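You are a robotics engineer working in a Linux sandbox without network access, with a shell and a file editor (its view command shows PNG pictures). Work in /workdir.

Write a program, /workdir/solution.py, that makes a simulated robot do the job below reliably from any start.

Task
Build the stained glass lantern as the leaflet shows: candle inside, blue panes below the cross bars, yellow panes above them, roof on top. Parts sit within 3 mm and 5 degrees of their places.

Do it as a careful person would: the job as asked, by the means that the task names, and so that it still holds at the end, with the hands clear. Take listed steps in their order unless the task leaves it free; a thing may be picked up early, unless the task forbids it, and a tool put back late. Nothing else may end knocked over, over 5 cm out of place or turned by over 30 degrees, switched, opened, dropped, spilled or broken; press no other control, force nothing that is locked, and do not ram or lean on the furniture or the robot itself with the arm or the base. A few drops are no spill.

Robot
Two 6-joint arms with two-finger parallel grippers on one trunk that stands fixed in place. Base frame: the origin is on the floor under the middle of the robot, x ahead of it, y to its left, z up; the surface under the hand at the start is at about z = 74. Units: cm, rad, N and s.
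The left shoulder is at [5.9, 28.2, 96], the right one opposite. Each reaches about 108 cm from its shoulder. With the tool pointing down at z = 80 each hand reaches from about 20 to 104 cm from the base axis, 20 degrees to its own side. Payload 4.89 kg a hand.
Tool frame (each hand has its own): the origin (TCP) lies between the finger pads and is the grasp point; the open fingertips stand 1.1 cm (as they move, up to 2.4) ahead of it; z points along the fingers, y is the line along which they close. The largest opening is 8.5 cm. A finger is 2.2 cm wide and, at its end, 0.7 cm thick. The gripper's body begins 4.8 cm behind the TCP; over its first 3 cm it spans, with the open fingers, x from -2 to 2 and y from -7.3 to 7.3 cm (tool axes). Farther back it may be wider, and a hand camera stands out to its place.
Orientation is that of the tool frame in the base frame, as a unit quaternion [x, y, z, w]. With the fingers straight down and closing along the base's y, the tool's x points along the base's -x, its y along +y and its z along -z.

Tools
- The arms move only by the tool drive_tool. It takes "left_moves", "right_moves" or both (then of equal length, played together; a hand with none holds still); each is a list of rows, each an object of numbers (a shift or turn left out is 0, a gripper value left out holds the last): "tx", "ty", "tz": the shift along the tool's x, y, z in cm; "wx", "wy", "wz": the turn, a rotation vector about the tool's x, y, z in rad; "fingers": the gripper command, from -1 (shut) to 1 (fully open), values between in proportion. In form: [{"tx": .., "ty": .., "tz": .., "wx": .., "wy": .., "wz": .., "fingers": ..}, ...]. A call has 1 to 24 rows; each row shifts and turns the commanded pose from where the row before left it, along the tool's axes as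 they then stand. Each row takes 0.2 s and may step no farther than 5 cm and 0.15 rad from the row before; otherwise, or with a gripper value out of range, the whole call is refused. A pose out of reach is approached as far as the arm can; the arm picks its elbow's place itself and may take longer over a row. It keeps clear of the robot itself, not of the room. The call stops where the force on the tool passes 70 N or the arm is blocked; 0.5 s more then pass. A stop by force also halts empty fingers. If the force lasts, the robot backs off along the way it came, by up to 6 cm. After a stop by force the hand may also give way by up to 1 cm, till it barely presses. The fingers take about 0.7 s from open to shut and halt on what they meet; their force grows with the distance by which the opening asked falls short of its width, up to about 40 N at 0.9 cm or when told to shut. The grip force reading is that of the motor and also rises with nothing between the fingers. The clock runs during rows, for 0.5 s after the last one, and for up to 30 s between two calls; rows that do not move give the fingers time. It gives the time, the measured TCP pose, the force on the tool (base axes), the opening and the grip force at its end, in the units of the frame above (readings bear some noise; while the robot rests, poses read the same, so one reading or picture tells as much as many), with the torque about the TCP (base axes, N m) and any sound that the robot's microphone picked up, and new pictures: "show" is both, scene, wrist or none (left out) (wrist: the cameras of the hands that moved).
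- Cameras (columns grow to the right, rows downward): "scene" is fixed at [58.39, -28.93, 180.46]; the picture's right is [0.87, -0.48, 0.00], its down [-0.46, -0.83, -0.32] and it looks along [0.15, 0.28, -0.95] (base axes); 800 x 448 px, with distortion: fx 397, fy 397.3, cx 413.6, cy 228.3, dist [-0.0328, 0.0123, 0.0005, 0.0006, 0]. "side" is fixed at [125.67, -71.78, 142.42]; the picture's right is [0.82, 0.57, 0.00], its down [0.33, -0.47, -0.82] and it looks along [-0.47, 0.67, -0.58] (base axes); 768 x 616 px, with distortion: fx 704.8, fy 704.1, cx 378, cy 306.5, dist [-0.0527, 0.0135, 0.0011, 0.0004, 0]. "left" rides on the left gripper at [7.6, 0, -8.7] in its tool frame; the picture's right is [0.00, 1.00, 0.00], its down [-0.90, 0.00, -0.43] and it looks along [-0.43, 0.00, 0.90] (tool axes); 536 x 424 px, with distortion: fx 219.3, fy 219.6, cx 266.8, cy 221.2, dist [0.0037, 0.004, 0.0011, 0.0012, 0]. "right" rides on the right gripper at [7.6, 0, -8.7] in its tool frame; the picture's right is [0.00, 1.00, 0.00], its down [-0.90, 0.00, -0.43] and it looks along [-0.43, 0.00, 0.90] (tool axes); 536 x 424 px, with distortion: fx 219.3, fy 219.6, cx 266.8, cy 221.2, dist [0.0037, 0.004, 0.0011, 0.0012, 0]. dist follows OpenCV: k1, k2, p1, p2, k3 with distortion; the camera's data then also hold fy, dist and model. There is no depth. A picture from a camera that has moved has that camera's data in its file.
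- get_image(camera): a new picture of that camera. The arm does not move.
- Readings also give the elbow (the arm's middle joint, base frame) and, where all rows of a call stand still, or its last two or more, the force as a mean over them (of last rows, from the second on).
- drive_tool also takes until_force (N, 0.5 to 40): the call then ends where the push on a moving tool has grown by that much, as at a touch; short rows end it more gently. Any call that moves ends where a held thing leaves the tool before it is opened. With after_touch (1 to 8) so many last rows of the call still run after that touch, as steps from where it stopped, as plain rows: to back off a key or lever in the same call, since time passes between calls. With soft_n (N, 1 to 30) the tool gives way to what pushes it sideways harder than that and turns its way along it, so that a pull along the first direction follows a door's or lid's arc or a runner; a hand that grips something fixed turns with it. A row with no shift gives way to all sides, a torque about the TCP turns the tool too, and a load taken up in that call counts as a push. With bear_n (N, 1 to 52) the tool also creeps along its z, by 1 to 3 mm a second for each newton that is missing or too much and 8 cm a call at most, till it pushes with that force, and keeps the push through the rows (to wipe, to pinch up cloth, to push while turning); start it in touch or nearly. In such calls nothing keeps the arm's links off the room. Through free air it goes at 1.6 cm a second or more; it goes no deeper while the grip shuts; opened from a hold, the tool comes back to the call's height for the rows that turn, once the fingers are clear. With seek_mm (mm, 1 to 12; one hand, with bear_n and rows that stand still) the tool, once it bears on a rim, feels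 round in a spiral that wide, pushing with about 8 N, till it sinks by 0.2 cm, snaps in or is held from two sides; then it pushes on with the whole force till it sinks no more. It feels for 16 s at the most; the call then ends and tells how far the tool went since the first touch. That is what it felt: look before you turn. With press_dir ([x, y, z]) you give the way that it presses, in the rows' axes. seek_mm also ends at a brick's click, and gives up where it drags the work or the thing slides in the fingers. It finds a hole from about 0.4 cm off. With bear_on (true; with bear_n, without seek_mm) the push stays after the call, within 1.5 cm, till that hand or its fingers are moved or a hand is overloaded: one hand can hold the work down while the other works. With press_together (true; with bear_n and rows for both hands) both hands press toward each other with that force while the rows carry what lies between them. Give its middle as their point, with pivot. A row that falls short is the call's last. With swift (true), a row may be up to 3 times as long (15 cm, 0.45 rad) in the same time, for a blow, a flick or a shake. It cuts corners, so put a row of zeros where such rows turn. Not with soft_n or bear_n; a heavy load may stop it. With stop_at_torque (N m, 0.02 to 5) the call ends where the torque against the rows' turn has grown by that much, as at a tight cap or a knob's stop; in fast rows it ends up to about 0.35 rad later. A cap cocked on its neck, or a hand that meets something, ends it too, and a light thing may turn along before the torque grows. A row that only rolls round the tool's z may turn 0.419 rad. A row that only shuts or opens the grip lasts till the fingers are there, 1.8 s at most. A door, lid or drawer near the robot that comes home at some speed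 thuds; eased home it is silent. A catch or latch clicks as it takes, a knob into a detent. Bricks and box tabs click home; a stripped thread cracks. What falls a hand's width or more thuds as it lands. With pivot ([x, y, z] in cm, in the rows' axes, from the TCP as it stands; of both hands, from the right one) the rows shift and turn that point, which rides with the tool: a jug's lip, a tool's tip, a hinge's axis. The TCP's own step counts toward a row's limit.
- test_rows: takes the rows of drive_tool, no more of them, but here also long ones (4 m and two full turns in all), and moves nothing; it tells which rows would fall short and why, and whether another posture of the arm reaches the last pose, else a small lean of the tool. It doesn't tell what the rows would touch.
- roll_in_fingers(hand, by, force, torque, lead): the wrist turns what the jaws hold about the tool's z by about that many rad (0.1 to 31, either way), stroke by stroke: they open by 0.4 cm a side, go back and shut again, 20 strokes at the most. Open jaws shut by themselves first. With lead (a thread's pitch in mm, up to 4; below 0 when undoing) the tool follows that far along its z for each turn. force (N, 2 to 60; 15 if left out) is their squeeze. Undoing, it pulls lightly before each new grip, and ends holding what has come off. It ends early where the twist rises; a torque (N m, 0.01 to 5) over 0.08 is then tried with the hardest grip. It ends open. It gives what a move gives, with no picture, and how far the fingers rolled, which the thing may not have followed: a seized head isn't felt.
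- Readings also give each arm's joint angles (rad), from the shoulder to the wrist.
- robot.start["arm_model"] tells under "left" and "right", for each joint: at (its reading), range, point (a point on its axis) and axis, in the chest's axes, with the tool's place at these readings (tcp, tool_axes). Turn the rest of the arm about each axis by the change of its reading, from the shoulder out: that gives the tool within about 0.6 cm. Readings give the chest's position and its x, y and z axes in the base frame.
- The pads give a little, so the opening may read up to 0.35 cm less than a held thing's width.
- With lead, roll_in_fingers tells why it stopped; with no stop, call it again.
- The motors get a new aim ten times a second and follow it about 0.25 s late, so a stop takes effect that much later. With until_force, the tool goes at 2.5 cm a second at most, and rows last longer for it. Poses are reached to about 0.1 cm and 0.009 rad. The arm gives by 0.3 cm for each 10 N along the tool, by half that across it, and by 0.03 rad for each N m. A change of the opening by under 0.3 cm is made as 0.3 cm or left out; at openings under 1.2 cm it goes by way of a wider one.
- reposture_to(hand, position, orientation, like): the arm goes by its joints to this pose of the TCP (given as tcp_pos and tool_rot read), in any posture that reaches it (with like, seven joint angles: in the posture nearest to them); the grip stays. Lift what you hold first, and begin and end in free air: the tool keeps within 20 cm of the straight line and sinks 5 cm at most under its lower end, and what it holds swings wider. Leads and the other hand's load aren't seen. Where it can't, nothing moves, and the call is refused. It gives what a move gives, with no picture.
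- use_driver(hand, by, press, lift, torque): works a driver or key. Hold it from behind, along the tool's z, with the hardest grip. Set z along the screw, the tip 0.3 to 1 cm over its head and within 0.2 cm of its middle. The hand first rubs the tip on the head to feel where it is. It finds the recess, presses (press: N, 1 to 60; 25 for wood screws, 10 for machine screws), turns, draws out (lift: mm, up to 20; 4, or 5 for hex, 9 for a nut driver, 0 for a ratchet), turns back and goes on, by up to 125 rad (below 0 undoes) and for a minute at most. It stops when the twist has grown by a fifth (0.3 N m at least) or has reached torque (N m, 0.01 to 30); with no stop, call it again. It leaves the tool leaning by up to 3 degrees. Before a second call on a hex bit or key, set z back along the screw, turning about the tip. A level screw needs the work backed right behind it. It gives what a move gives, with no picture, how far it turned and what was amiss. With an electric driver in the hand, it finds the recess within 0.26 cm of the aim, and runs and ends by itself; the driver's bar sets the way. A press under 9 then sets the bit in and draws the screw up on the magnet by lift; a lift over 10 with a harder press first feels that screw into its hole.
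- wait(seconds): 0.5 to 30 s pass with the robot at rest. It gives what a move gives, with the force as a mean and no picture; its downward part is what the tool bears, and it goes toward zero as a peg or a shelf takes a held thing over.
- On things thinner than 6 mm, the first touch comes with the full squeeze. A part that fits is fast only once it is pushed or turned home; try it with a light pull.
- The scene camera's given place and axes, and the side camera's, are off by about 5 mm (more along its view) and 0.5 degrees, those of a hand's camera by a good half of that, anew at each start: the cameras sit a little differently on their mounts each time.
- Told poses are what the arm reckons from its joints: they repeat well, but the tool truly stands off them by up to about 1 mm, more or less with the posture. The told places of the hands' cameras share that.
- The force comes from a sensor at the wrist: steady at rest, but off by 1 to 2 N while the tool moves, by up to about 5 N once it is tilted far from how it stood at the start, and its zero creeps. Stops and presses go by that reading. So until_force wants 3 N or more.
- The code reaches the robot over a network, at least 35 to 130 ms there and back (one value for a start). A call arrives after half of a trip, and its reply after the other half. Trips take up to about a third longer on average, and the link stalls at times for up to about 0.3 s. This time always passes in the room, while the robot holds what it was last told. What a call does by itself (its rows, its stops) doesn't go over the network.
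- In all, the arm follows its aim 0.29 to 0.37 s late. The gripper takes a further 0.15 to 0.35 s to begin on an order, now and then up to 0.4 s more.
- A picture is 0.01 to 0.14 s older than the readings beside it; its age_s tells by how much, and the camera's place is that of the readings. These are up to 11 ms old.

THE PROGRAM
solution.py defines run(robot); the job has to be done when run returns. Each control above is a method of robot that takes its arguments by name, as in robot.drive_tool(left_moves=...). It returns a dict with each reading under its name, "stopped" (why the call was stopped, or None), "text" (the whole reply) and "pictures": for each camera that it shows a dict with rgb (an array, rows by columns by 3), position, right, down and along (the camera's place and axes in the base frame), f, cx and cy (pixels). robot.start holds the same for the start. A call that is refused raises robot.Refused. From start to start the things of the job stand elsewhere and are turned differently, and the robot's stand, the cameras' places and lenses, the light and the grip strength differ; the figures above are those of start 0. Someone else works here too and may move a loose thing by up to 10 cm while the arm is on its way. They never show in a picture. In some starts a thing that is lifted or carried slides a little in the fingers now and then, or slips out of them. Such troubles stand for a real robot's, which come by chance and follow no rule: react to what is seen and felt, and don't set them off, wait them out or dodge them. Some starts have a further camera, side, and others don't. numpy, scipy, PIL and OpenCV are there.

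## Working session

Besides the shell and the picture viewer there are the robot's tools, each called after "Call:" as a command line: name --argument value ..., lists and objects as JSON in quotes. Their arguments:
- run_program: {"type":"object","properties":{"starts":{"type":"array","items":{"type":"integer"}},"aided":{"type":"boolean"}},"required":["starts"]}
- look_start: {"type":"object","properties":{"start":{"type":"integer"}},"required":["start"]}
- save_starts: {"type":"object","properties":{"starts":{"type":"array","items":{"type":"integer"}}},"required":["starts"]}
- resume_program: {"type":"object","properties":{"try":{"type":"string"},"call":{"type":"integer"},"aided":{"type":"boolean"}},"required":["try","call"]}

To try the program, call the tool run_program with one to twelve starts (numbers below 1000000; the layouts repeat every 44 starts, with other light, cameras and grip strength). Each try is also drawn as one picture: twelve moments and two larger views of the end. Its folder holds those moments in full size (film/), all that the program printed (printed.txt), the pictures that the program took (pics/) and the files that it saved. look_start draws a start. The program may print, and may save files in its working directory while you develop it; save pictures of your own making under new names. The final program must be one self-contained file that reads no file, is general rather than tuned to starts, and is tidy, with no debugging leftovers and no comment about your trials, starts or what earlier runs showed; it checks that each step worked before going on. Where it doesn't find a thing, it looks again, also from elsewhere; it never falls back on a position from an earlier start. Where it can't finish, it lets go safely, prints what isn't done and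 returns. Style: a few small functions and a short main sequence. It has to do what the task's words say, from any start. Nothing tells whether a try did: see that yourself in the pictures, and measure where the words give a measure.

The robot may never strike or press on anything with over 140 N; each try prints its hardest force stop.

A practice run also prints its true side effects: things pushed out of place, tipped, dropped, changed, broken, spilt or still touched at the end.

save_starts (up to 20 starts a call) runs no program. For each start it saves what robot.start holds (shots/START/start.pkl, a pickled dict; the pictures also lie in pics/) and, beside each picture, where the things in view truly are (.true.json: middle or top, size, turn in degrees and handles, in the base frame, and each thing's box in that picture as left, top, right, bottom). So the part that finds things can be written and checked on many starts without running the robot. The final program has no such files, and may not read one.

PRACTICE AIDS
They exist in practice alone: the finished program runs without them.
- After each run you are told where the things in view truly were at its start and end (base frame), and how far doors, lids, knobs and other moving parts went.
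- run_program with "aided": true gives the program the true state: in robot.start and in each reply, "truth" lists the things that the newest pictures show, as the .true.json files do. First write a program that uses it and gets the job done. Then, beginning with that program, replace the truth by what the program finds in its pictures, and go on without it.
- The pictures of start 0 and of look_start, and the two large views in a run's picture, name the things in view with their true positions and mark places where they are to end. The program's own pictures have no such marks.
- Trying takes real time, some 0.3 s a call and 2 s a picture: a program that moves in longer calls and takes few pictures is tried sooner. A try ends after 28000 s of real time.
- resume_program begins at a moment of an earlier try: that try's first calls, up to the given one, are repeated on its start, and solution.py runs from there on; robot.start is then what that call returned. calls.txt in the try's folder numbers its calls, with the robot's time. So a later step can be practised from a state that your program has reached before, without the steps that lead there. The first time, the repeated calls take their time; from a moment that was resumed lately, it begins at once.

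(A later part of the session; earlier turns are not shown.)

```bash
        shift(built, max((found.T @ flat(yaw=yaw) @ inv(bench.foot.T) for yaw in FOUR_WAYS), key=lambda T: T[0, 0]))
    bench.things += built


def foot_views(bench):
    """Close views of the foot from three sides, which have to agree on its place."""
    views, places = [], []
    for yaw in (-1.2, 0, 1.2):
        views.append(close_look(bench.right, bench.foot.middle, 18, yaw))
        if not locate(bench, bench.foot, views[-1:]):
            bench.miss(bench.foot)
        places.append(bench.foot.middle)
    if np.ptp(places, axis=0).max() > 1.5:
        bench.miss(bench.foot)
    return views


def survey(bench):
    """Finds all that is on the table; the first time, also how the cameras sit."""
    for arm in (bench.left, bench.right)[:2 * len(bench.racks)]:
        bench.park(arm)
    views = overview(bench)
    find_trays(bench, views)
    sweep(bench, "roof", views, bench.lacking("roof"))
    find_racked(bench, views)
    if not bench.left.calibrated:
        views += [close_look(bench.left, carry(bench.trays[1].T, np.array([x, -4, 1])), 24, yaw) for x, yaw in ((2, -1.2), (-4, 0), (0, 1.0))]
        bench.park(bench.left)
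        calibrate(bench, bench.left, views, bench.racks[1])
    if len(bench.lantern) < 4 or not locate(bench, bench.foot, views):
        search_foot(bench, views)
    if not bench.lantern:
        raise Lost("the foot is not to be seen")
    close = foot_views(bench)
    if not bench.right.calibrated:
        calibrate(bench, bench.right, close, bench.lantern)
    for view in views:
        view.T = view.told @ view.arm.mount
    views += close
    fit(bench.racks[0], views, [Play(bench.racks[0], 0.3 * LEVEL, bench.trays[0].T)], bench.things)
    for name in ("sleeve", "candle", "post", "blue pane", "yellow pane", "cross bar"):
        sweep(bench, name, views, bench.lacking(name))
    DBG.shot("survey", views, [t for t in bench.things if t.name != "surroundings"], bench)  #D
    bench.sure = True
'''[1:])
sub(f,[("    arm.mount = inv(views[0].told) @ views[0].T\n","    arm.mount, arm.calibrated = inv(views[0].told) @ views[0].T, True\n")])
sub('p3_arm.py',[("self.mount, self.wood = np.eye(4), None","self.mount, self.calibrated, self.wood = np.eye(4), False, None")])
E
cat > p5_build.py <<'E'


# ---------------------------------------------------------------- taking, passing and setting down

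def hover(part, grip):
    """How far above its grip the hand stands when the fingers are just over the part."""
    return part.top - Thing("hand", gripper(grip.width), part.T @ grip.T).bottom + 1.5


def present_grip(arm):
    return Grip(inv(arm.hold), arm.width, max(1.3, arm.width + 1), 0, 0)


def takes(bench, arm, part):
    """The grips by which the arm can take the part as it lies, the best first."""
    lowest = min(part.bottom + 0.2, part.top - 0.4)
    for grip in sorted(KINDS[part.name].grips, key=lambda grip: grip.cost + 0.2 * abs(split(part.T @ grip.T)[5])):
        T = part.T @ grip.T
        if abs(T[2, 1]) < 0.1 and T[2, 2] < -0.55:
            lack = max(0, lowest - Thing("hand", gripper(grip.width), T).bottom)
            grip = grip._replace(T=inv(part.T) @ raised(T, lack))
            if lack <= grip.give and arm.fits(part.T @ grip.T, grip.opening, hover(part, grip), [part]):
                yield grip


def shut(arm, grip):
    """Shuts the fingers; opens them again unless they find the grip's width."""
    arm.grip(0)
    found = -min(0.35, grip.width / 2) < arm.opening - grip.width < 0.08
    if not found:
        arm.grip(grip.opening)
    return found


def grasp(bench, arm, part, wanted):
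    """Shuts the fingers on the part by a wanted grip, after a look from right above it."""
    for _ in range(3):
        grip = next(filter(wanted, takes(bench, arm, part)), None)
        if not grip:
            raise Setback(f"the {arm.side} hand cannot take the {part.name}")
        arm.travel(raised(part.T @ grip.T, hover(part, grip)), grip.opening)
        expected = part.T
        if not locate(bench, part, [arm.look()]):
            bench.miss(part)
        if norm(part.T - expected) < 0.5 and arm.fits(part.T @ grip.T, grip.opening, 0, [part], 0):
            break
    goal = part.T @ grip.T
    arm.settle(raised(goal, hover(part, grip) - 0.7), np.zeros(3), (grip.opening - grip.width) / 8)
    if arm.lower([(raised(goal, 0.8), 0.5), (goal, 0.25)], 6) < 0.25 and shut(arm, grip):
        return grip
    arm.move(raised(goal, hover(part, grip)), 1)
    raise Setback(f"the {arm.side} hand missed the {part.name}")


def take_hold(arm, part, grip):
    """The pads square the part up; along them it stays where it was."""
    hold = inv(grip.T)
    hold[[0, 2], 3] = (inv(arm.T) @ part.T)[[0, 2], 3]
    arm.held, arm.hold, arm.width = part, hold, arm.opening


def pick(bench, arm, part, wanted):
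    grip = grasp(bench, arm, part, wanted)
    bench.group(part).remove(part)
    take_hold(arm, part, grip)
    arm.follow(between(arm.aim, raised(arm.aim, 3.2), 0.8))


def release(arm, rise):
    arm.held = None
    arm.grip(max(1.3, arm.width + 1))
    arm.follow(between(arm.aim, raised(arm.aim, 1), 0.5) + between(raised(arm.aim, 1), raised(arm.aim, rise), 2))


def drawn_back(T, distance=8):
    return T @ pose((0, 0, -distance))


def meeting(bench, part, left, right):
    """A pose in the air at which both hands can hold the part, by the left's and the right's grip, or None."""
    across, up = unit(right.T[:3, 2] - left.T[:3, 2]), -unit(right.T[:3, 2] + left.T[:3, 2])
    between_hands = np.eye(4)
    between_hands[:3, :3] = np.cross(across, up), across, up
    between_hands = between_hands @ pose(-(left.T + right.T)[:3, 3] / 2)
    for z, y, x, yaw in product((11, 16, 21, 26), (18, 12, 24, 6), (-5, -10, 0), (0, -0.35, 0.35)):
        T = flat(bench.trays[1].T[0, 3] + x, bench.foot.T[1, 3] + y, TABLE + z, yaw) @ between_hands
        if (all(arm.joints(drawn_back(T @ grip.T, back))[0] > 2 and arm.room(drawn_back(T @ grip.T, back), grip.opening, [arm.other, part]) > 1.6
                for back in (0, 8) for arm, grip in ((bench.right, right), (bench.left, left)))
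                and all(thing is part or Thing("load", part.shape, T).gap(thing) > 1.6 for thing in bench.things)):
            return T


def relay(bench, part, giver, given, wanted):
    """The hand-overs [(pose, grip)] that bring the part from this hand and grip to a wanted grip of the right hand."""
    taker, holding = giver.other, giver.hand(given.T, given.opening)
    for taken in sorted(KINDS[part.name].grips, key=lambda grip: grip.cost):
        if abs(taken.T[:3, 2] @ given.T[:3, 2] - 0.35) < 0.5 and holding.gap(taker.hand(taken.T, taken.opening)) > 0.35:
            onward = relay(bench, part, taker, taken, wanted) if taker is bench.left else []
            if onward or (taker is bench.right and wanted(taken)):
                place = meeting(bench, part, *(given, taken)[::1 if taker is bench.right else -1])
                if place is not None:
                    return [(place, taken), *onward]
    return []


def hand_over(bench, giver, place, grip):
    taker, part = giver.other, giver.held
    if giver.room(place @ inv(giver.hold), loaded=True) < 1.5:
        bench.park(taker)
    giver.travel(place @ inv(giver.hold))
    goal = part.T @ grip.T
    taker.travel(drawn_back(goal), grip.opening)
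    DBG.note(" hand over", part.name, "to", taker.side, "at", part.middle, DBG.error(part))  #D
    DBG.shot("pass " + part.name, [taker.look()], [part], bench)  #D
    taker.move(drawn_back(goal, 5), 1)
    if not (taker.drive(between(taker.aim, goal, 0.4), until_force=6) and shut(taker, grip)):
        taker.move(drawn_back(goal), 1)
        raise Setback(f"the {taker.side} hand could not take the {part.name} over")
    take_hold(taker, part, grip)
    giver.held = None
    giver.grip(max(1.3, giver.width + 1))
    giver.move(drawn_back(giver.aim), 1)
    taker.check_hold()


def set_down(arm, spot):
    part, goal = arm.held, spot @ inv(arm.hold)
    arm.travel(raised(goal, 2))
    for _ in range(3):
        if arm.lower([(raised(goal, -0.4), 0.2)]) < 0.7:
            break
    part.T = spot
    release(arm, hover(part, present_grip(arm)))


def spots(bench, part):
    """Free places to stand the part on, the handiest first."""
    room, near = Shape(box(*part.shape.half[:2] + 1.2, 0.3, 2 * part.shape.half[2])), (bench.foot.middle + bench.trays[1].middle) / 2
    for point in sorted(bench.area(1.5, 9, 14, 14), key=lambda p: norm(p - part.middle) / 2 + norm(p - near)):
        for yaw in np.arange(8) * np.pi / 4:
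            probe = Thing(part.name, room, flat(*point, yaw))
            if all(thing is part or probe.gap(thing, 0.1) > 0.05 for thing in bench.things):
                yield Thing(part.name, part.shape, probe.T)


def restage(bench, parts, wanted, planned=()):
    """Stands one of the parts up where the right hand can take it by a wanted grip, even beside the planned things."""
    for part, arm in product(parts, (bench.right, bench.left)):
        bench.park(arm.other)
        grips = list(takes(bench, arm, part))

        def serves(grip, spot):
            return arm.fits(spot.T @ grip.T, grip.opening, 5, [part], 0.1)

        with bench.imagining(list(planned)):
            spot = next((spot for spot in islice(spots(bench, part), 1500 * bool(grips))
                         if any(serves(grip, spot) for grip in grips) and any(map(wanted, takes(bench, bench.right, spot)))), None)
        if spot:
            DBG.note(" restage", part.name, part.middle, "by", arm.side, "to", spot.T[:3, 3], turn_of(spot.T)[2:])  #D
            pick(bench, arm, part, lambda grip: serves(grip, spot))
            set_down(arm, spot.T)
            return bench.park(bench.left)
    raise Setback(f"no hand can take a {parts[0].name}")


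def put_away(bench, arm):
    """Stands what the hand holds on a free spot."""
    part, grip = arm.held, present_grip(arm)
    bench.park(arm.other)
    for spot in islice(spots(bench, part), 1500):
        if arm.fits(raised(spot.T @ grip.T, 0.6), grip.opening, 5) and any(takes(bench, bench.right, spot)):
            return set_down(arm, spot.T)
    raise Setback(f"there is no room to put the {part.name} down")


# ---------------------------------------------------------------- bringing the foot within reach

def slide(start, end):
    """Upright poses a centimetre apart."""
    return [T @ DOWN for T in between(start @ DOWN, end @ DOWN, 1, 0.08)]


def foot_path(bench):
    """A way between the trays to the nearest place where the right hand can reach all round the lantern."""
    foot = bench.foot.T

    def clearance(T):
        return min(Thing("foot", PLATE, T).gap(tray) for tray in bench.trays)

    def length(a, b):
        return norm((b - a)[..., :2, 3], axis=-1) + 6 * norm((b - a)[..., :2, 0], axis=-1)

    poses = around(foot, foot[:, 3], np.arange(-24, 24.1, 1), np.arange(-6, 7) * 0.13)
    sites = poses[(norm(poses[:, :2, 3] - bench.right.base[:2], axis=1) < REACH - 1.5) & (poses[:, 0, 3] > bench.trays[0].T[0, 3] - 8)]
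    least = min(0.4, clearance(foot) - 0.15)
    for site in islice((T for T in sites[np.argsort(length(foot, sites))] if clearance(T) > 0.8), 3):
        for via in poses[np.argsort(length(foot, poses) + length(poses, site) + 0.01 * length(foot, poses))][:4000]:
            if clearance(via) > least and all(clearance(T) > least for T in slide(foot, via) + slide(via, site)):
                return slide(foot, via) + slide(via, site)
    raise Setback("there is no way to bring the foot within reach")


def clear_way(bench, path):
    """Moves the parts that lie in the foot's way or could not be taken beside the finished lantern."""
    planned = [Thing("site", PLATE, T) for T in path] + [Thing("site", TOWER, path[-1])]
    for part in [part for name, kind in KINDS.items() if kind.steady for part in bench.loose(name)]:
        def takeable():
            return any(next(takes(bench, arm, part), None) for arm in (bench.right, bench.left))

        with bench.imagining(planned):
            hemmed_in = part.gap(planned[-1], 7) < 7 and not takeable()
        if (hemmed_in and takeable()) or (len(path) > 1 and min(map(part.gap, planned)) < 0.6):
            restage(bench, [part], lambda grip: grip.cost < 1.5, planned)


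def fetch_foot(bench):
    """Slides the foot nearer if the right arm could not build on it where it stands."""
    for _ in range(4):
        if norm(bench.foot.T[:2, 3] - bench.right.base[:2]) < REACH:
            return clear_way(bench, [bench.foot.T])
        path = foot_path(bench)
        clear_way(bench, path)
        for share, arm in product((1, 0.6, 0.3), (bench.right, bench.left)):
            way = path[:1 + int(share * len(path))]

            def reaches(grip):
                return all(arm.fits(T @ grip.T, grip.opening, 5, [*bench.lantern, arm.other]) for T in way[::-3])

            bench.park(arm.other)
            if any(map(reaches, takes(bench, arm, bench.foot))):
                grasp(bench, arm, bench.foot, reaches)
                DBG.note(" drag", bench.foot.middle, "to", way[-1][:3, 3], "turn", turn_of(way[-1] @ inv(bench.foot.T))[2:], arm.side, len(way))  #D
                hold, arm.width = inv(bench.foot.T) @ arm.aim, arm.opening
                arm.drive([T @ hold for T in way], until_force=25)
                shift(bench.lantern, arm.T @ inv(hold) @ inv(bench.foot.T))
                shift(bench.lantern, flat(*bench.foot.T[:2, 3], TABLE, turn_of(bench.foot.T)[2]) @ inv(bench.foot.T))
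                release(arm, 5)
                break
        bench.park(bench.left)
        foot_views(bench)
    raise Setback("the foot cannot be brought within reach")


# ---------------------------------------------------------------- fitting the parts

def landing(bench, seat, grip):
    """The part's pose on the foot, at a turn that lets the right hand lower it there by this grip, or None."""
    targets = [seat.T @ flat(yaw=yaw) for yaw in np.arange(0, 6.28, KINDS[seat.name].turn or np.pi / 6)]
    for target in sorted(targets, key=lambda T: abs(split(bench.foot.T @ T @ grip.T)[5])):
        if grip.T[2, 2] < -0.85 and bench.right.fits(bench.foot.T @ target @ grip.T, max(1.3, grip.width + 1), seat.entry - seat.T[2, 3] + 1.5,
                                                     [bench.left, *bench.loose(seat.name)]):
            return target


def watch(bench, point, stations):
    """Brings the left camera to see the point about along the right hand's closing line, clear of that hand's stations."""
    left, right = bench.left, bench.right
    line, options = np.arctan2(*right.T[1::-1, 1]), []
    for bearing, rise, distance, roll in product(np.arange(0.6, 2.7, 0.2), (0.55, 0.75, 1.0), (20, 24, 29), (0, np.pi)):
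        T = flat(*point, bearing + np.pi) @ pose(turn=(0, rise - QUARTER, 0)) @ DOWN @ pose(turn=(0, 0, np.pi - roll))
        T = T @ pose((0, 0, -distance), (0, 0.2, 0)) @ pose(-CAMERA)
        aside = np.arcsin(abs(np.sin(bearing - line)))
        options.append((aside + rise + distance / 20 + 0.3 * abs(bearing - 1.9) + 0.1 * roll, len(options), T))
    with bench.imagining([right.hand(T, OPEN / 2) for T in stations]):
        goal = next((T for _, _, T in sorted(options) if left.room(T, OPEN) > 1.9), None)
    if goal is None:
        raise Setback("the left camera finds no place to watch from")
    left.travel(goal, OPEN)


def side_view(bench):
    """A picture from the left camera, with the camera's pose set right by the lantern in it."""
    view = bench.left.look()
    changes = [view.T @ pose((x, y, 0)) @ inv(view.T) for x, y in ((0.25, 0), (-0.25, 0), (0, 0.25), (0, -0.25))]
    score = best_fit([view], changes, MOUNT * 0.6, None, bench.frame, [view], bench.things)
    DBG.note("  side s %.2f" % score, (inv(view.told @ view.arm.mount) @ view.T)[:3, 3])  #D
    return view if score > BORNE_OUT else bench.miss(bench.foot)


def measure(bench):
    """Measures the lantern and the part in the right hand against each other, from both cameras."""
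    arm, part = bench.right, bench.right.held
    own = arm.look()
    if part.name != "roof" and not locate(bench, bench.foot, [own], 0.6):
        bench.miss(bench.foot)
    views, pads, size = [own, side_view(bench)], arm.T @ pose((0, 0, tips(arm.width) - 0.9)), part.shape.radius
    before = part.T  #D
    slides = np.array(list(product(np.arange(-7, 8) * 0.16, repeat=3)))
    changes = np.array([pads @ pose((x, 0, z), (0, turn / size, 0)) @ inv(pads) for x, z, turn in slides])
    rating = Search(views, []).rate(part.shape, changes @ part.T, 1) * (1 - 0.1 * norm(slides, axis=1))
    in_hand = np.array([0.06, 0.01, 0.06, 0.002, 0.04 / size, 0.002])
    score = best_fit([part], changes[peaks(rating, slides, 8, 0.3)], in_hand, pads, [part], views, bench.things)
    fit([*bench.frame, part], views, [Play(bench.lantern, 0.1 * LEVEL, flat(*bench.foot.middle)), Play([part], in_hand, pads),
                                      Play(views[:1], MOUNT / 10), Play(views[1:], MOUNT / 3)], bench.things, (1.5, 1.5))
    DBG.note("  measure", part.name, "s %.2f" % score, (inv(pads) @ part.T @ inv(before) @ pads)[:3, 3], turn_of(inv(pads) @ part.T @ inv(before) @ pads)[1:2], DBG.error(part), DBG.error(bench.foot))  #D
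    DBG.shot("measure " + part.name, views, [*bench.frame, part], bench)  #D
    arm.hold = inv(arm.T) @ part.T
    if score < BORNE_OUT / 2:
        raise Setback(f"the {part.name} is not to be seen in the hand")


def insert(bench, seat):
    """Lowers the part in the right hand into its seat, feeling for the way in, and lets go."""
    arm, part, depth = bench.right, bench.right.held, seat.entry - seat.T[2, 3]
    target = landing(bench, seat, present_grip(arm))
    if target is None:
        raise Setback(f"the {part.name} cannot be fitted as it is held")

    def tool(height, nudge=(0, 0)):
        return bench.foot.T @ flat(*nudge, height) @ target @ inv(arm.hold)

    if arm.room(tool(depth + 1.5)) < arm.room(tool(depth + 1.5), without=[bench.left]):
        bench.park(bench.left)
    arm.travel(tool(depth + 1.5))
    watch(bench, carry(bench.foot.T, np.array([*seat.T[:2, 3] / 2, max(5, seat.entry - 2)])), [tool(h) for h in (0, depth / 2, depth + 6)])
    for attempt, nudge in enumerate(NUDGES):
        if attempt % 3 == 0:
            arm.move(tool(depth + 1.5), 1)
            measure(bench)
        arm.settle(tool(depth + 0.5, nudge), arm.hold[:3, 3], 0.06)
        for force in (4, 8, 16):
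            height = arm.T[2, 3] - tool(0)[2, 3]
            legs = [(tool(h, nudge), step) for h, step in ((depth - 0.7, 0.15), (0.5, 0.5), (-0.9, 0.15)) if h < min(height, depth)]
            left = arm.lower(legs, force) - 0.9
            DBG.note("  lowered", part.name, "left %.2f of %.2f" % (left, depth), nudge, force, arm.force)  #D
            if left < 0.12 or (force > 4 and depth - 0.3 < left < depth + 0.3):
                break
        if left < min(1.3, 0.55 * depth):
            part.T = bench.foot.T @ target
            bench.lantern.append(part)
            return release(arm, hover(part, present_grip(arm)))
        arm.move(tool(depth + 0.9, nudge), 0.8)
    raise Setback(f"the {part.name} does not go in")


def press_home(bench):
    """Presses on the part just fitted with the fingertips, which tells whether it stands at its height."""
    arm, part = bench.right, bench.lantern[-1]
    arm.grip(max(0, arm.width - 1.4))
    top = next(T for T in between(arm.aim, raised(arm.aim, -9), 0.04) if arm.hand(T).gap(part) < 0)
    for force in (4, 10, 20):
        left = arm.lower([(raised(top, -0.9), 0.15)], force) - 0.9
        DBG.note("  pressed", part.name, "left %.2f" % left, force, arm.force, DBG.error(part))  #D
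        if left < 0.15:
            break
    arm.move(raised(top, 1.5), 0.8)
    DBG.shot("seated " + part.name, [bench.left.look()], [part], bench)  #D
    DBG.note("  seated", part.name, DBG.error(part))  #D
    arm.move(raised(top, max(thing.top for thing in bench.lantern) - part.top + 3), 2)
    if abs(left) > 0.6:
        bench.lantern.remove(part)
        bench.miss(part)


def fetch(bench, seat):
    """Gets a part for the seat into the right hand, by a grip that can fit it: directly, or by way of the left hand."""
    def wanted(grip):
        return landing(bench, seat, grip) is not None

    parts = sorted(bench.loose(seat.name), key=lambda part: norm(part.middle - bench.right.base))
    if not parts:
        raise Lost(f"no {seat.name} is to be seen")
    for _ in range(3):
        for part in parts * (not bench.held):
            if any(map(wanted, takes(bench, bench.right, part))):
                DBG.note("install", part.name, part.middle, "to", seat.T[:3, 3])  #D
                return pick(bench, bench.right, part, wanted)
        if not KINDS[seat.name].steady:
            return pass_on(bench, parts, wanted)
        restage(bench, parts, wanted)
    raise Setback(f"the {seat.name} cannot be brought within reach")


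def pass_on(bench, parts, wanted):
    """Passes one of the parts from hand to hand until the right hand has it by a wanted grip."""
    for arm, part in product((bench.left, bench.right), parts):
        def leads_on(grip):
            return relay(bench, part, arm, grip, wanted)

        if not bench.held:
            bench.park(arm.other)
            if any(map(leads_on, takes(bench, arm, part))):
                DBG.note("install", part.name, part.middle, "by", arm.side)  #D
                pick(bench, arm, part, leads_on)
        for place, grip in leads_on(present_grip(arm)) if arm.held is part else ():
            hand_over(bench, bench.left if bench.left.held else bench.right, place, grip)
            if bench.right.held:
                return
    raise Setback(f"no hand can bring a {parts[0].name}")


def install(bench, seat):
    for arm in (bench.left, bench.right):
        if arm.held and KINDS[arm.held.name].steady:
            put_away(bench, arm)
    if not bench.left.held:
        bench.park(bench.left)
    if len(bench.lantern) == 1:
        fetch_foot(bench)
    fetch(bench, seat)
    insert(bench, seat)
    press_home(bench)


def persist(bench, step, *details):
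    """Tries a step several times; whenever something is lost, the table is surveyed first."""
    for _ in range(7):
        try:
            if not bench.sure:
                survey(bench)
            return step(bench, *details)
        except (Setback, bench.left.robot.Refused) as setback:
            DBG.note("SETBACK", setback)  #D
            bench.sure, trouble = bench.sure and not isinstance(setback, Lost), setback
    raise Setback(trouble)


def clear_hands(bench):
    """Puts down what is held and takes both hands away from the work."""
    for arm in (bench.left, bench.right)[:2 * len(bench.racks)]:
        with suppress(Setback):
            if arm.held:
                put_away(bench, arm)
            bench.park(arm)


def run(robot):
    bench = Bench(robot)
    try:
        persist(bench, fetch_foot)
        for step in LEAFLET:
            for seat in sorted(step, key=lambda seat: -norm((bench.foot.T @ seat.T)[:3, 3] - bench.left.base)):
                persist(bench, install, seat)
        print("The lantern is built.")
    except Setback as trouble:
        undone = [seat.name for step in LEAFLET for seat in step][max(0, len(bench.lantern) - 1):]
        print(f"Stopped: {trouble}. Not fitted: {', '.join(undone)}.")
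    clear_hands(bench)
E
sed -i 's/from contextlib import contextmanager/from contextlib import contextmanager, suppress/' p0_head.py; python build.py
cat > rl.py <<'E'
"""replay locate on recorded shots, with a perturbed prior"""
from off import *
import off
DBG.verbose=False
class B(Bench):
    def __init__(s): pass
rng=np.random.default_rng(0)
for run in sys.argv[1:]:
    r=Run(run); out=[]
    for k,s in enumerate(r.shots):
        if not s[2].startswith('locate'): continue
        tag,V,things,shown,lan=r.shot(k); b=B(); b.things,b.lantern=things,lan; b.racks=[]
        for which in (0,1):
            H=[t for t in things if t.name=='holder' and (t.shape is PANE_HOLDER)==bool(which)]; G=[[t for t in things if t.name=='tray'][which]]+H
            for t in things:
                if t not in lan and (t.name=='post' or 'pane' in t.name):
                    for h in H:
                        if norm(h.T[:2,3]-t.T[:2,3])<1 and abs(t.T[2,3]-74.6)<.3: t.T=h.T.copy(); G.append(t)
            b.racks.append(G)
        t=shown[0]; T0=t.T
        shift(b.group(t),flat(*t.middle[:2]+rng.normal(0,.2,2),0,rng.normal(0,.02))@flat(*-t.middle[:2]))
        c=time.process_time(); ok=locate(b,t,V,.6 if len(lan)>1 and t is lan[0] else 1.5); c=time.process_time()-c
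        tr=min([x for x in V[0].truth or [] if x['name'].split()[-1]==t.name.split()[-1]],key=lambda x:norm(t.middle-x['centre']),default=None)
        e=(t.middle-tr['centre'])[:2] if tr else np.array([9,9]); ey=(np.degrees(np.arctan2(t.T[1,0],t.T[0,0]))-tr['yaw']+45)%90-45 if tr and KINDS[t.name].turn else 0
        own=support(b.frame if t in lan else [t],V,things)
        bad=(not ok) or .2<norm(e)<3 or (abs(ey)>1.6 and norm(e)<3) or own<.42
        out.append((t.name,own,norm(e),c))
        if bad: print(run,s[1],tag,len(lan),'ok' if ok else 'NO','own %.2f'%own,e,'yaw %.1f'%ey,'old',(carry(T0,t.shape.middle)-tr['centre'])[:2] if tr else '',flush=True)
    print(run,len(out),'cpu %.1f'%np.mean([o[3] for o in out]),{n:'%.2f'%np.median([o[1] for o in out if o[0]==n]) for n in {o[0] for o in out}},flush=True)
E
(python rl.py 010_start0 010_start1 010_start2 010_start3 010_start5 > /tmp/o1.txt 2>&1 &  python rl.py 010_start7 010_start8 010_start12 010_start13 010_start15 > /tmp/o2.txt 2>&1; wait); cat /tmp/o1.txt /tmp/o2.txt
```

```text
1466 lines
010_start0 29 locate foot 1 ok own 0.37 [ 0.078 -0.402] yaw 0.4 old [ 0.058 -0.397]
010_start0 31 locate foot 1 ok own 0.35 [ 0.213 -0.043] yaw 0.6 old [ 0.216 -0.013]
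010_start0 33 locate foot 1 ok own 0.36 [0.079 0.274] yaw 0.2 old [-0.139  0.147]
010_start0 133 locate post 5 ok own 0.66 [-0.178 -0.105] yaw 0.9 old [-0.114 -0.13 ]
010_start0 197 locate blue pane 8 ok own 0.60 [-0.017 -0.201] yaw 0.0 old [ 0.115 -0.022]
010_start0 298 locate foot 10 ok own 0.32 [-0.179 -0.024] yaw -4.9 old [0.429 0.451]
010_start0 315 locate foot 10 ok own 0.36 [-0.097 -0.135] yaw 4.5 old [0.48  0.171]
010_start0 337 locate foot 10 ok own 0.35 [-0.226  0.051] yaw -4.7 old [0.408 0.421]
010_start0 358 locate foot 10 ok own 0.39 [0.219 0.793] yaw -5.0 old [0.376 1.038]
010_start0 391 locate foot 10 ok own 0.39 [0.179 0.134] yaw -3.8 old [0.746 1.611]
010_start0 428 locate foot 10 ok own 0.32 [ 0.664 -0.665] yaw 10.5 old [ 1.037 -0.95 ]
010_start0 431 locate foot 10 ok own 0.34 [ 0.471 -0.021] yaw 3.0 old [ 1.006 -0.177]
010_start0 433 locate foot 10 ok own 0.37 [0.085 0.499] yaw 4.2 old [-0.009  1.185]
010_start0 465 locate foot 10 ok own 0.33 [1.365 1.039] yaw -6.0 old [1.356 1.512]
010_start0 468 locate foot 10 NO own 0.29 [0.809 1.251] yaw -6.2 old [1.356 1.512]
010_start0 493 locate foot 10 ok own 0.37 [0.381 0.785] yaw -7.4 old [1.156 1.467]
010_start0 496 locate foot 10 NO own 0.30 [0.846 1.268] yaw -6.2 old [1.156 1.467]
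010_start0 523 locate foot 10 ok own 0.36 [1.321 0.976] yaw -5.2 old [1.2   1.469]
010_start0 526 locate foot 10 ok own 0.33 [0.195 1.042] yaw -3.7 old [1.2   1.469]
010_start0 531 locate foot 10 ok own 0.36 [1.005 0.744] yaw -8.4 old [1.143 1.432]
010_start0 534 locate foot 10 ok own 0.30 [1.538 1.214] yaw 1.6 old [1.143 1.432]
010_start0 559 locate foot 10 ok own 0.35 [1.01  0.786] yaw -8.8 old [1.177 1.468]
010_start0 562 locate foot 10 NO own 0.27 [0.87  1.264] yaw -6.2 old [1.177 1.468]
010_start0 567 locate foot 10 ok own 0.36 [1.335 0.983] yaw -5.5 old [1.171 1.427]
010_start0 570 locate foot 10 NO own 0.29 [1.494 1.173] yaw 1.6 old [1.171 1.427]
010_start0 595 locate foot 10 ok own 0.36 [1.338 0.975] yaw -5.4 old [1.208 1.471]
010_start0 598 locate foot 10 NO own 0.27 [1.375 0.986] yaw 0.8 old [1.208 1.471]
010_start0 625 locate foot 10 ok own 0.35 [0.481 0.526] yaw -3.5 old [1.16 1.46]
010_start0 627 locate foot 10 ok own 0.32 [-0.083  0.495] yaw 0.1 old [-0.019  1.274]
010_start0 629 locate foot 10 NO own 0.24 [-0.487  2.138] yaw -3.2 old [0.094 2.849]
010_start0 651 locate foot 10 NO own 0.17 [0.166 3.25 ] yaw 0.7 old [0.094 2.849]
010_start0 653 locate foot 10 NO own 0.25 [-0.454  2.212] yaw -3.6 old [0.094 2.849]
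010_start0 675 locate foot 10 NO own 0.25 [-0.479  2.108] yaw -3.4 old [0.094 2.849]
010_start0 73 cpu 0.5 {'candle': '0.71', 'sleeve': '0.76', 'foot': '0.37', 'blue pane': '0.66', 'post': '0.69'}
010_start1 29 locate foot 1 ok own 0.41 [-0.291 -0.103] yaw 0.2 old [-0.291 -0.103]
010_start1 31 locate foot 1 ok own 0.39 [-0.099 -0.284] yaw -0.3 old [-0.096 -0.325]
010_start1 33 locate foot 1 ok own 0.45 [ 0.223 -0.171] yaw 0.0 old [ 0.223 -0.176]
010_start1 245 locate foot 9 ok own 0.33 [ 0.064 -0.102] yaw -4.9 old [-0.119 -0.47 ]
010_start1 260 locate foot 9 ok own 0.36 [0.289 0.352] yaw -6.6 old [ 0.152 -0.55 ]
010_start1 394 locate foot 11 ok own 0.30 [-0.504  0.402] yaw 4.5 old [-0.597  0.545]
010_start1 426 locate foot 12 ok own 0.42 [-0.074 -0.036] yaw -0.1 old [-0.446  0.117]
010_start1 431 locate foot 12 ok own 0.36 [ 0.221 -0.009] yaw 0.8 old [0.621 0.113]
010_start1 434 locate foot 12 ok own 0.33 [-0.198 -0.57 ] yaw -0.5 old [ 0.21 -1.2 ]
010_start1 462 locate foot 12 ok own 0.35 [-0.126 -0.471] yaw -1.3 old [ 0.182 -0.929]
010_start1 467 locate foot 12 ok own 0.34 [ 0.463 -0.01 ] yaw 2.4 old [0.629 0.215]
010_start1 470 locate foot 12 ok own 0.33 [-0.257 -0.665] yaw -0.2 old [ 0.143 -1.279]
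010_start1 472 locate foot 12 ok own 0.42 [-0.078 -0.027] yaw 0.4 old [-0.11  -0.034]
010_start1 498 locate foot 12 ok own 0.30 [-0.074 -0.827] yaw -2.9 old [ 0.318 -1.131]
010_start1 528 locate foot 12 NO own 0.28 [-0.163 -0.846] yaw -2.5 old [ 0.367 -1.361]
010_start1 530 locate foot 12 NO own 0.30 [1.058 0.075] yaw -4.7 old [ 1.612 -0.226]
010_start1 533 locate foot 12 NO own 0.27 [1.471 0.156] yaw 4.4 old [ 1.612 -0.226]
010_start1 536 locate foot 12 ok own 0.30 [-0.046 -0.541] yaw -3.1 old [ 0.145 -1.468]
010_start1 564 locate foot 12 ok own 0.35 [ 0.048 -0.291] yaw -3.0 old [ 0.348 -0.825]
010_start1 566 locate foot 12 ok own 0.41 [-0.083 -0.018] yaw 0.5 old [-0.024 -0.058]
010_start1 572 locate foot 12 ok own 0.32 [-0.095 -0.717] yaw -2.4 old [ 0.23  -1.204]
010_start1 574 locate foot 12 ok own 0.40 [-0.106  0.018] yaw 0.2 old [-0.128 -0.034]
010_start1 600 locate foot 12 ok own 0.33 [ 0.236 -0.609] yaw -7.4 old [ 0.697 -1.166]
010_start1 602 locate foot 12 NO own 0.24 [ 1.19  -0.034] yaw -0.8 old [ 1.499 -0.42 ]
010_start1 605 locate foot 12 NO own 0.29 [ 1.385 -0.104] yaw 2.6 old [ 1.499 -0.42 ]
010_start1 630 locate foot 12 ok own 0.38 [-0.113 -0.06 ] yaw -0.0 old [-0.113 -0.769]
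010_start1 632 locate foot 12 ok own 0.38 [ 0.209 -0.061] yaw -0.3 old [ 0.575 -0.225]
010_start1 638 locate foot 12 ok own 0.34 [-0.086 -0.388] yaw -1.3 old [ 0.228 -1.185]
010_start1 640 locate foot 12 ok own 0.38 [-0.141 -0.069] yaw 0.8 old [0.601 0.208]
010_start1 665 locate foot 12 ok own 0.33 [-0.245 -0.638] yaw -0.3 old [ 0.216 -1.197]
010_start1 670 locate foot 12 ok own 0.39 [0.136 0.042] yaw -1.1 old [ 0.538 -0.109]
010_start1 673 locate foot 12 NO own 0.27 [-0.223 -1.126] yaw 2.6 old [ 0.25  -1.424]
010_start1 678 locate foot 12 ok own 0.40 [0.152 0.047] yaw -1.2 old [ 0.564 -0.23 ]
010_start1 701 locate foot 12 ok own 0.32 [ 0.167 -0.597] yaw -5.9 old [ 0.405 -1.455]
010_start1 703 locate foot 12 NO own 0.19 [ 2.04  -0.184] yaw 6.1 old [ 1.984 -0.34 ]
010_start1 706 locate foot 12 NO own 0.28 [ 1.368 -0.146] yaw 2.5 old [ 1.984 -0.34 ]
010_start1 731 locate foot 12 NO own 0.28 [-0.017 -0.847] yaw -5.6 old [ 0.329 -1.448]
010_start1 736 locate foot 12 ok own 0.35 [0.367 0.018] yaw 0.5 old [0.608 0.139]
010_start1 739 locate foot 12 ok own 0.34 [-0.106 -0.411] yaw -1.4 old [ 0.228 -1.254]
010_start1 767 locate foot 12 NO own 0.24 [ 0.165 -1.282] yaw 3.0 old [ 0.264 -1.263]
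010_start1 769 locate foot 12 ok own 0.38 [ 0.087 -0.261] yaw 3.5 old [0.668 0.095]
010_start1 772 locate foot 12 ok own 0.43 [-0.07  -0.092] yaw 1.9 old [0.668 0.095]
010_start1 775 locate foot 12 ok own 0.34 [-0.208 -0.298] yaw 2.1 old [ 0.21  -1.268]
010_start1 777 locate foot 12 ok own 0.40 [0.006 0.179] yaw -3.5 old [ 0.661 -0.122]
010_start1 780 locate foot 12 ok own 0.43 [-0.081 -0.067] yaw 2.0 old [ 0.661 -0.122]
010_start1 802 locate foot 12 ok own 0.31 [-0.121 -0.763] yaw -2.7 old [ 0.308 -1.272]
010_start1 93 cpu 0.6 {'cross bar': '0.54', 'candle': '0.62', 'sleeve': '0.70', 'foot': '0.40', 'blue pane': '0.61', 'post': '0.63'}
010_start2 29 locate foot 1 ok own 0.32 [0.143 0.024] yaw 0.4 old [ 0.126 -0.12 ]
010_start2 31 locate foot 1 ok own 0.35 [0.123 0.14 ] yaw -0.1 old [0.102 0.12 ]
010_start2 33 locate foot 1 ok own 0.32 [0.064 0.088] yaw 0.8 old [ 0.13  -0.021]
010_start2 113 locate post 4 ok own 0.64 [0.203 0.093] yaw -0.5 old [0.13  0.069]
010_start2 201 locate blue pane 8 ok own 0.41 [-0.008  0.085] yaw -0.0 old [-0.065 -0.008]
010_start2 256 locate foot 9 ok own 0.38 [ 0.369 -0.611] yaw -6.2 old [ 0.502 -0.585]
010_start2 278 locate foot 9 ok own 0.35 [-0.039 -0.214] yaw 5.4 old [ 1.153 -0.931]
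010_start2 312 locate foot 9 ok own 0.33 [ 0.912 -0.074] yaw -2.9 old [ 1.63  -0.197]
010_start2 315 locate foot 9 NO own 0.21 [2.785 0.584] yaw -3.6 old [3.002 0.482]
010_start2 318 locate foot 9 ok own 0.31 [ 0.814 -0.225] yaw -3.5 old [ 1.498 -0.931]
010_start2 340 locate foot 9 ok own 0.38 [ 0.217 -0.206] yaw -4.1 old [-0.14  -0.882]
010_start2 342 locate foot 9 ok own 0.40 [0.456 0.031] yaw -1.7 old [ 1.438 -0.181]
010_start2 345 locate foot 9 ok own 0.36 [1.205 0.167] yaw 3.2 old [ 1.438 -0.181]
010_start2 350 locate foot 9 ok own 0.30 [ 1.462 -0.162] yaw 0.1 old [ 1.495 -0.297]
010_start2 353 locate foot 9 ok own 0.32 [0.71  0.012] yaw 5.5 old [ 1.495 -0.297]
010_start2 377 locate foot 9 ok own 0.32 [ 0.947 -0.083] yaw -3.0 old [ 1.478 -0.203]
010_start2 380 locate foot 9 ok own 0.36 [1.192 0.152] yaw 3.3 old [ 1.478 -0.203]
010_start2 407 locate foot 9 ok own 0.33 [ 0.93  -0.072] yaw -3.3 old [ 1.623 -0.26 ]
010_start2 410 locate foot 9 NO own 0.22 [ 2.141 -0.012] yaw 3.5 old [3.1   0.525]
010_start2 413 locate foot 9 NO own 0.19 [ 2.118 -0.167] yaw -0.9 old [3.1   0.525]
010_start2 435 locate foot 9 NO own 0.15 [2.546 1.039] yaw 0.1 old [3.1   0.525]
010_start2 439 locate foot 9 ok own 0.32 [ 0.725 -0.067] yaw 4.9 old [ 1.36  -0.146]
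010_start2 442 locate foot 9 ok own 0.36 [1.215 0.187] yaw 3.3 old [ 1.36  -0.146]
010_start2 466 locate foot 9 ok own 0.35 [ 0.982 -0.036] yaw -0.3 old [ 1.549 -0.215]
010_start2 469 locate foot 9 ok own 0.32 [1.238 0.037] yaw 5.4 old [ 1.549 -0.215]
010_start2 496 locate foot 9 ok own 0.37 [0.589 0.007] yaw 3.0 old [ 1.404 -0.181]
010_start2 499 locate foot 9 ok own 0.36 [0.671 0.014] yaw 4.8 old [ 1.404 -0.181]
010_start2 504 locate foot 9 ok own 0.33 [ 0.983 -0.047] yaw 0.1 old [ 1.54  -0.215]
010_start2 507 locate foot 9 ok own 0.33 [ 1.181 -0.003] yaw 5.2 old [ 1.54  -0.215]
010_start2 531 locate foot 9 NO own 0.29 [ 1.216 -0.147] yaw 1.4 old [ 1.609 -0.196]
010_start2 534 locate foot 9 ok own 0.35 [1.225 0.193] yaw 3.4 old [ 1.609 -0.196]
010_start2 539 locate foot 9 ok own 0.31 [ 1.096 -0.076] yaw 1.3 old [ 1.556 -0.154]
010_start2 542 locate foot 9 ok own 0.31 [1.257 0.063] yaw 5.5 old [ 1.556 -0.154]
010_start2 566 locate foot 9 ok own 0.32 [ 1.176 -0.172] yaw 2.3 old [ 1.495 -0.217]
010_start2 569 locate foot 9 NO own 0.28 [ 1.488 -0.021] yaw 3.5 old [ 1.495 -0.217]
010_start2 596 locate foot 9 ok own 0.36 [0.445 0.027] yaw -1.9 old [ 1.57  -0.238]
010_start2 599 locate foot 9 ok own 0.32 [1.253 0.076] yaw 5.5 old [ 1.57  -0.238]
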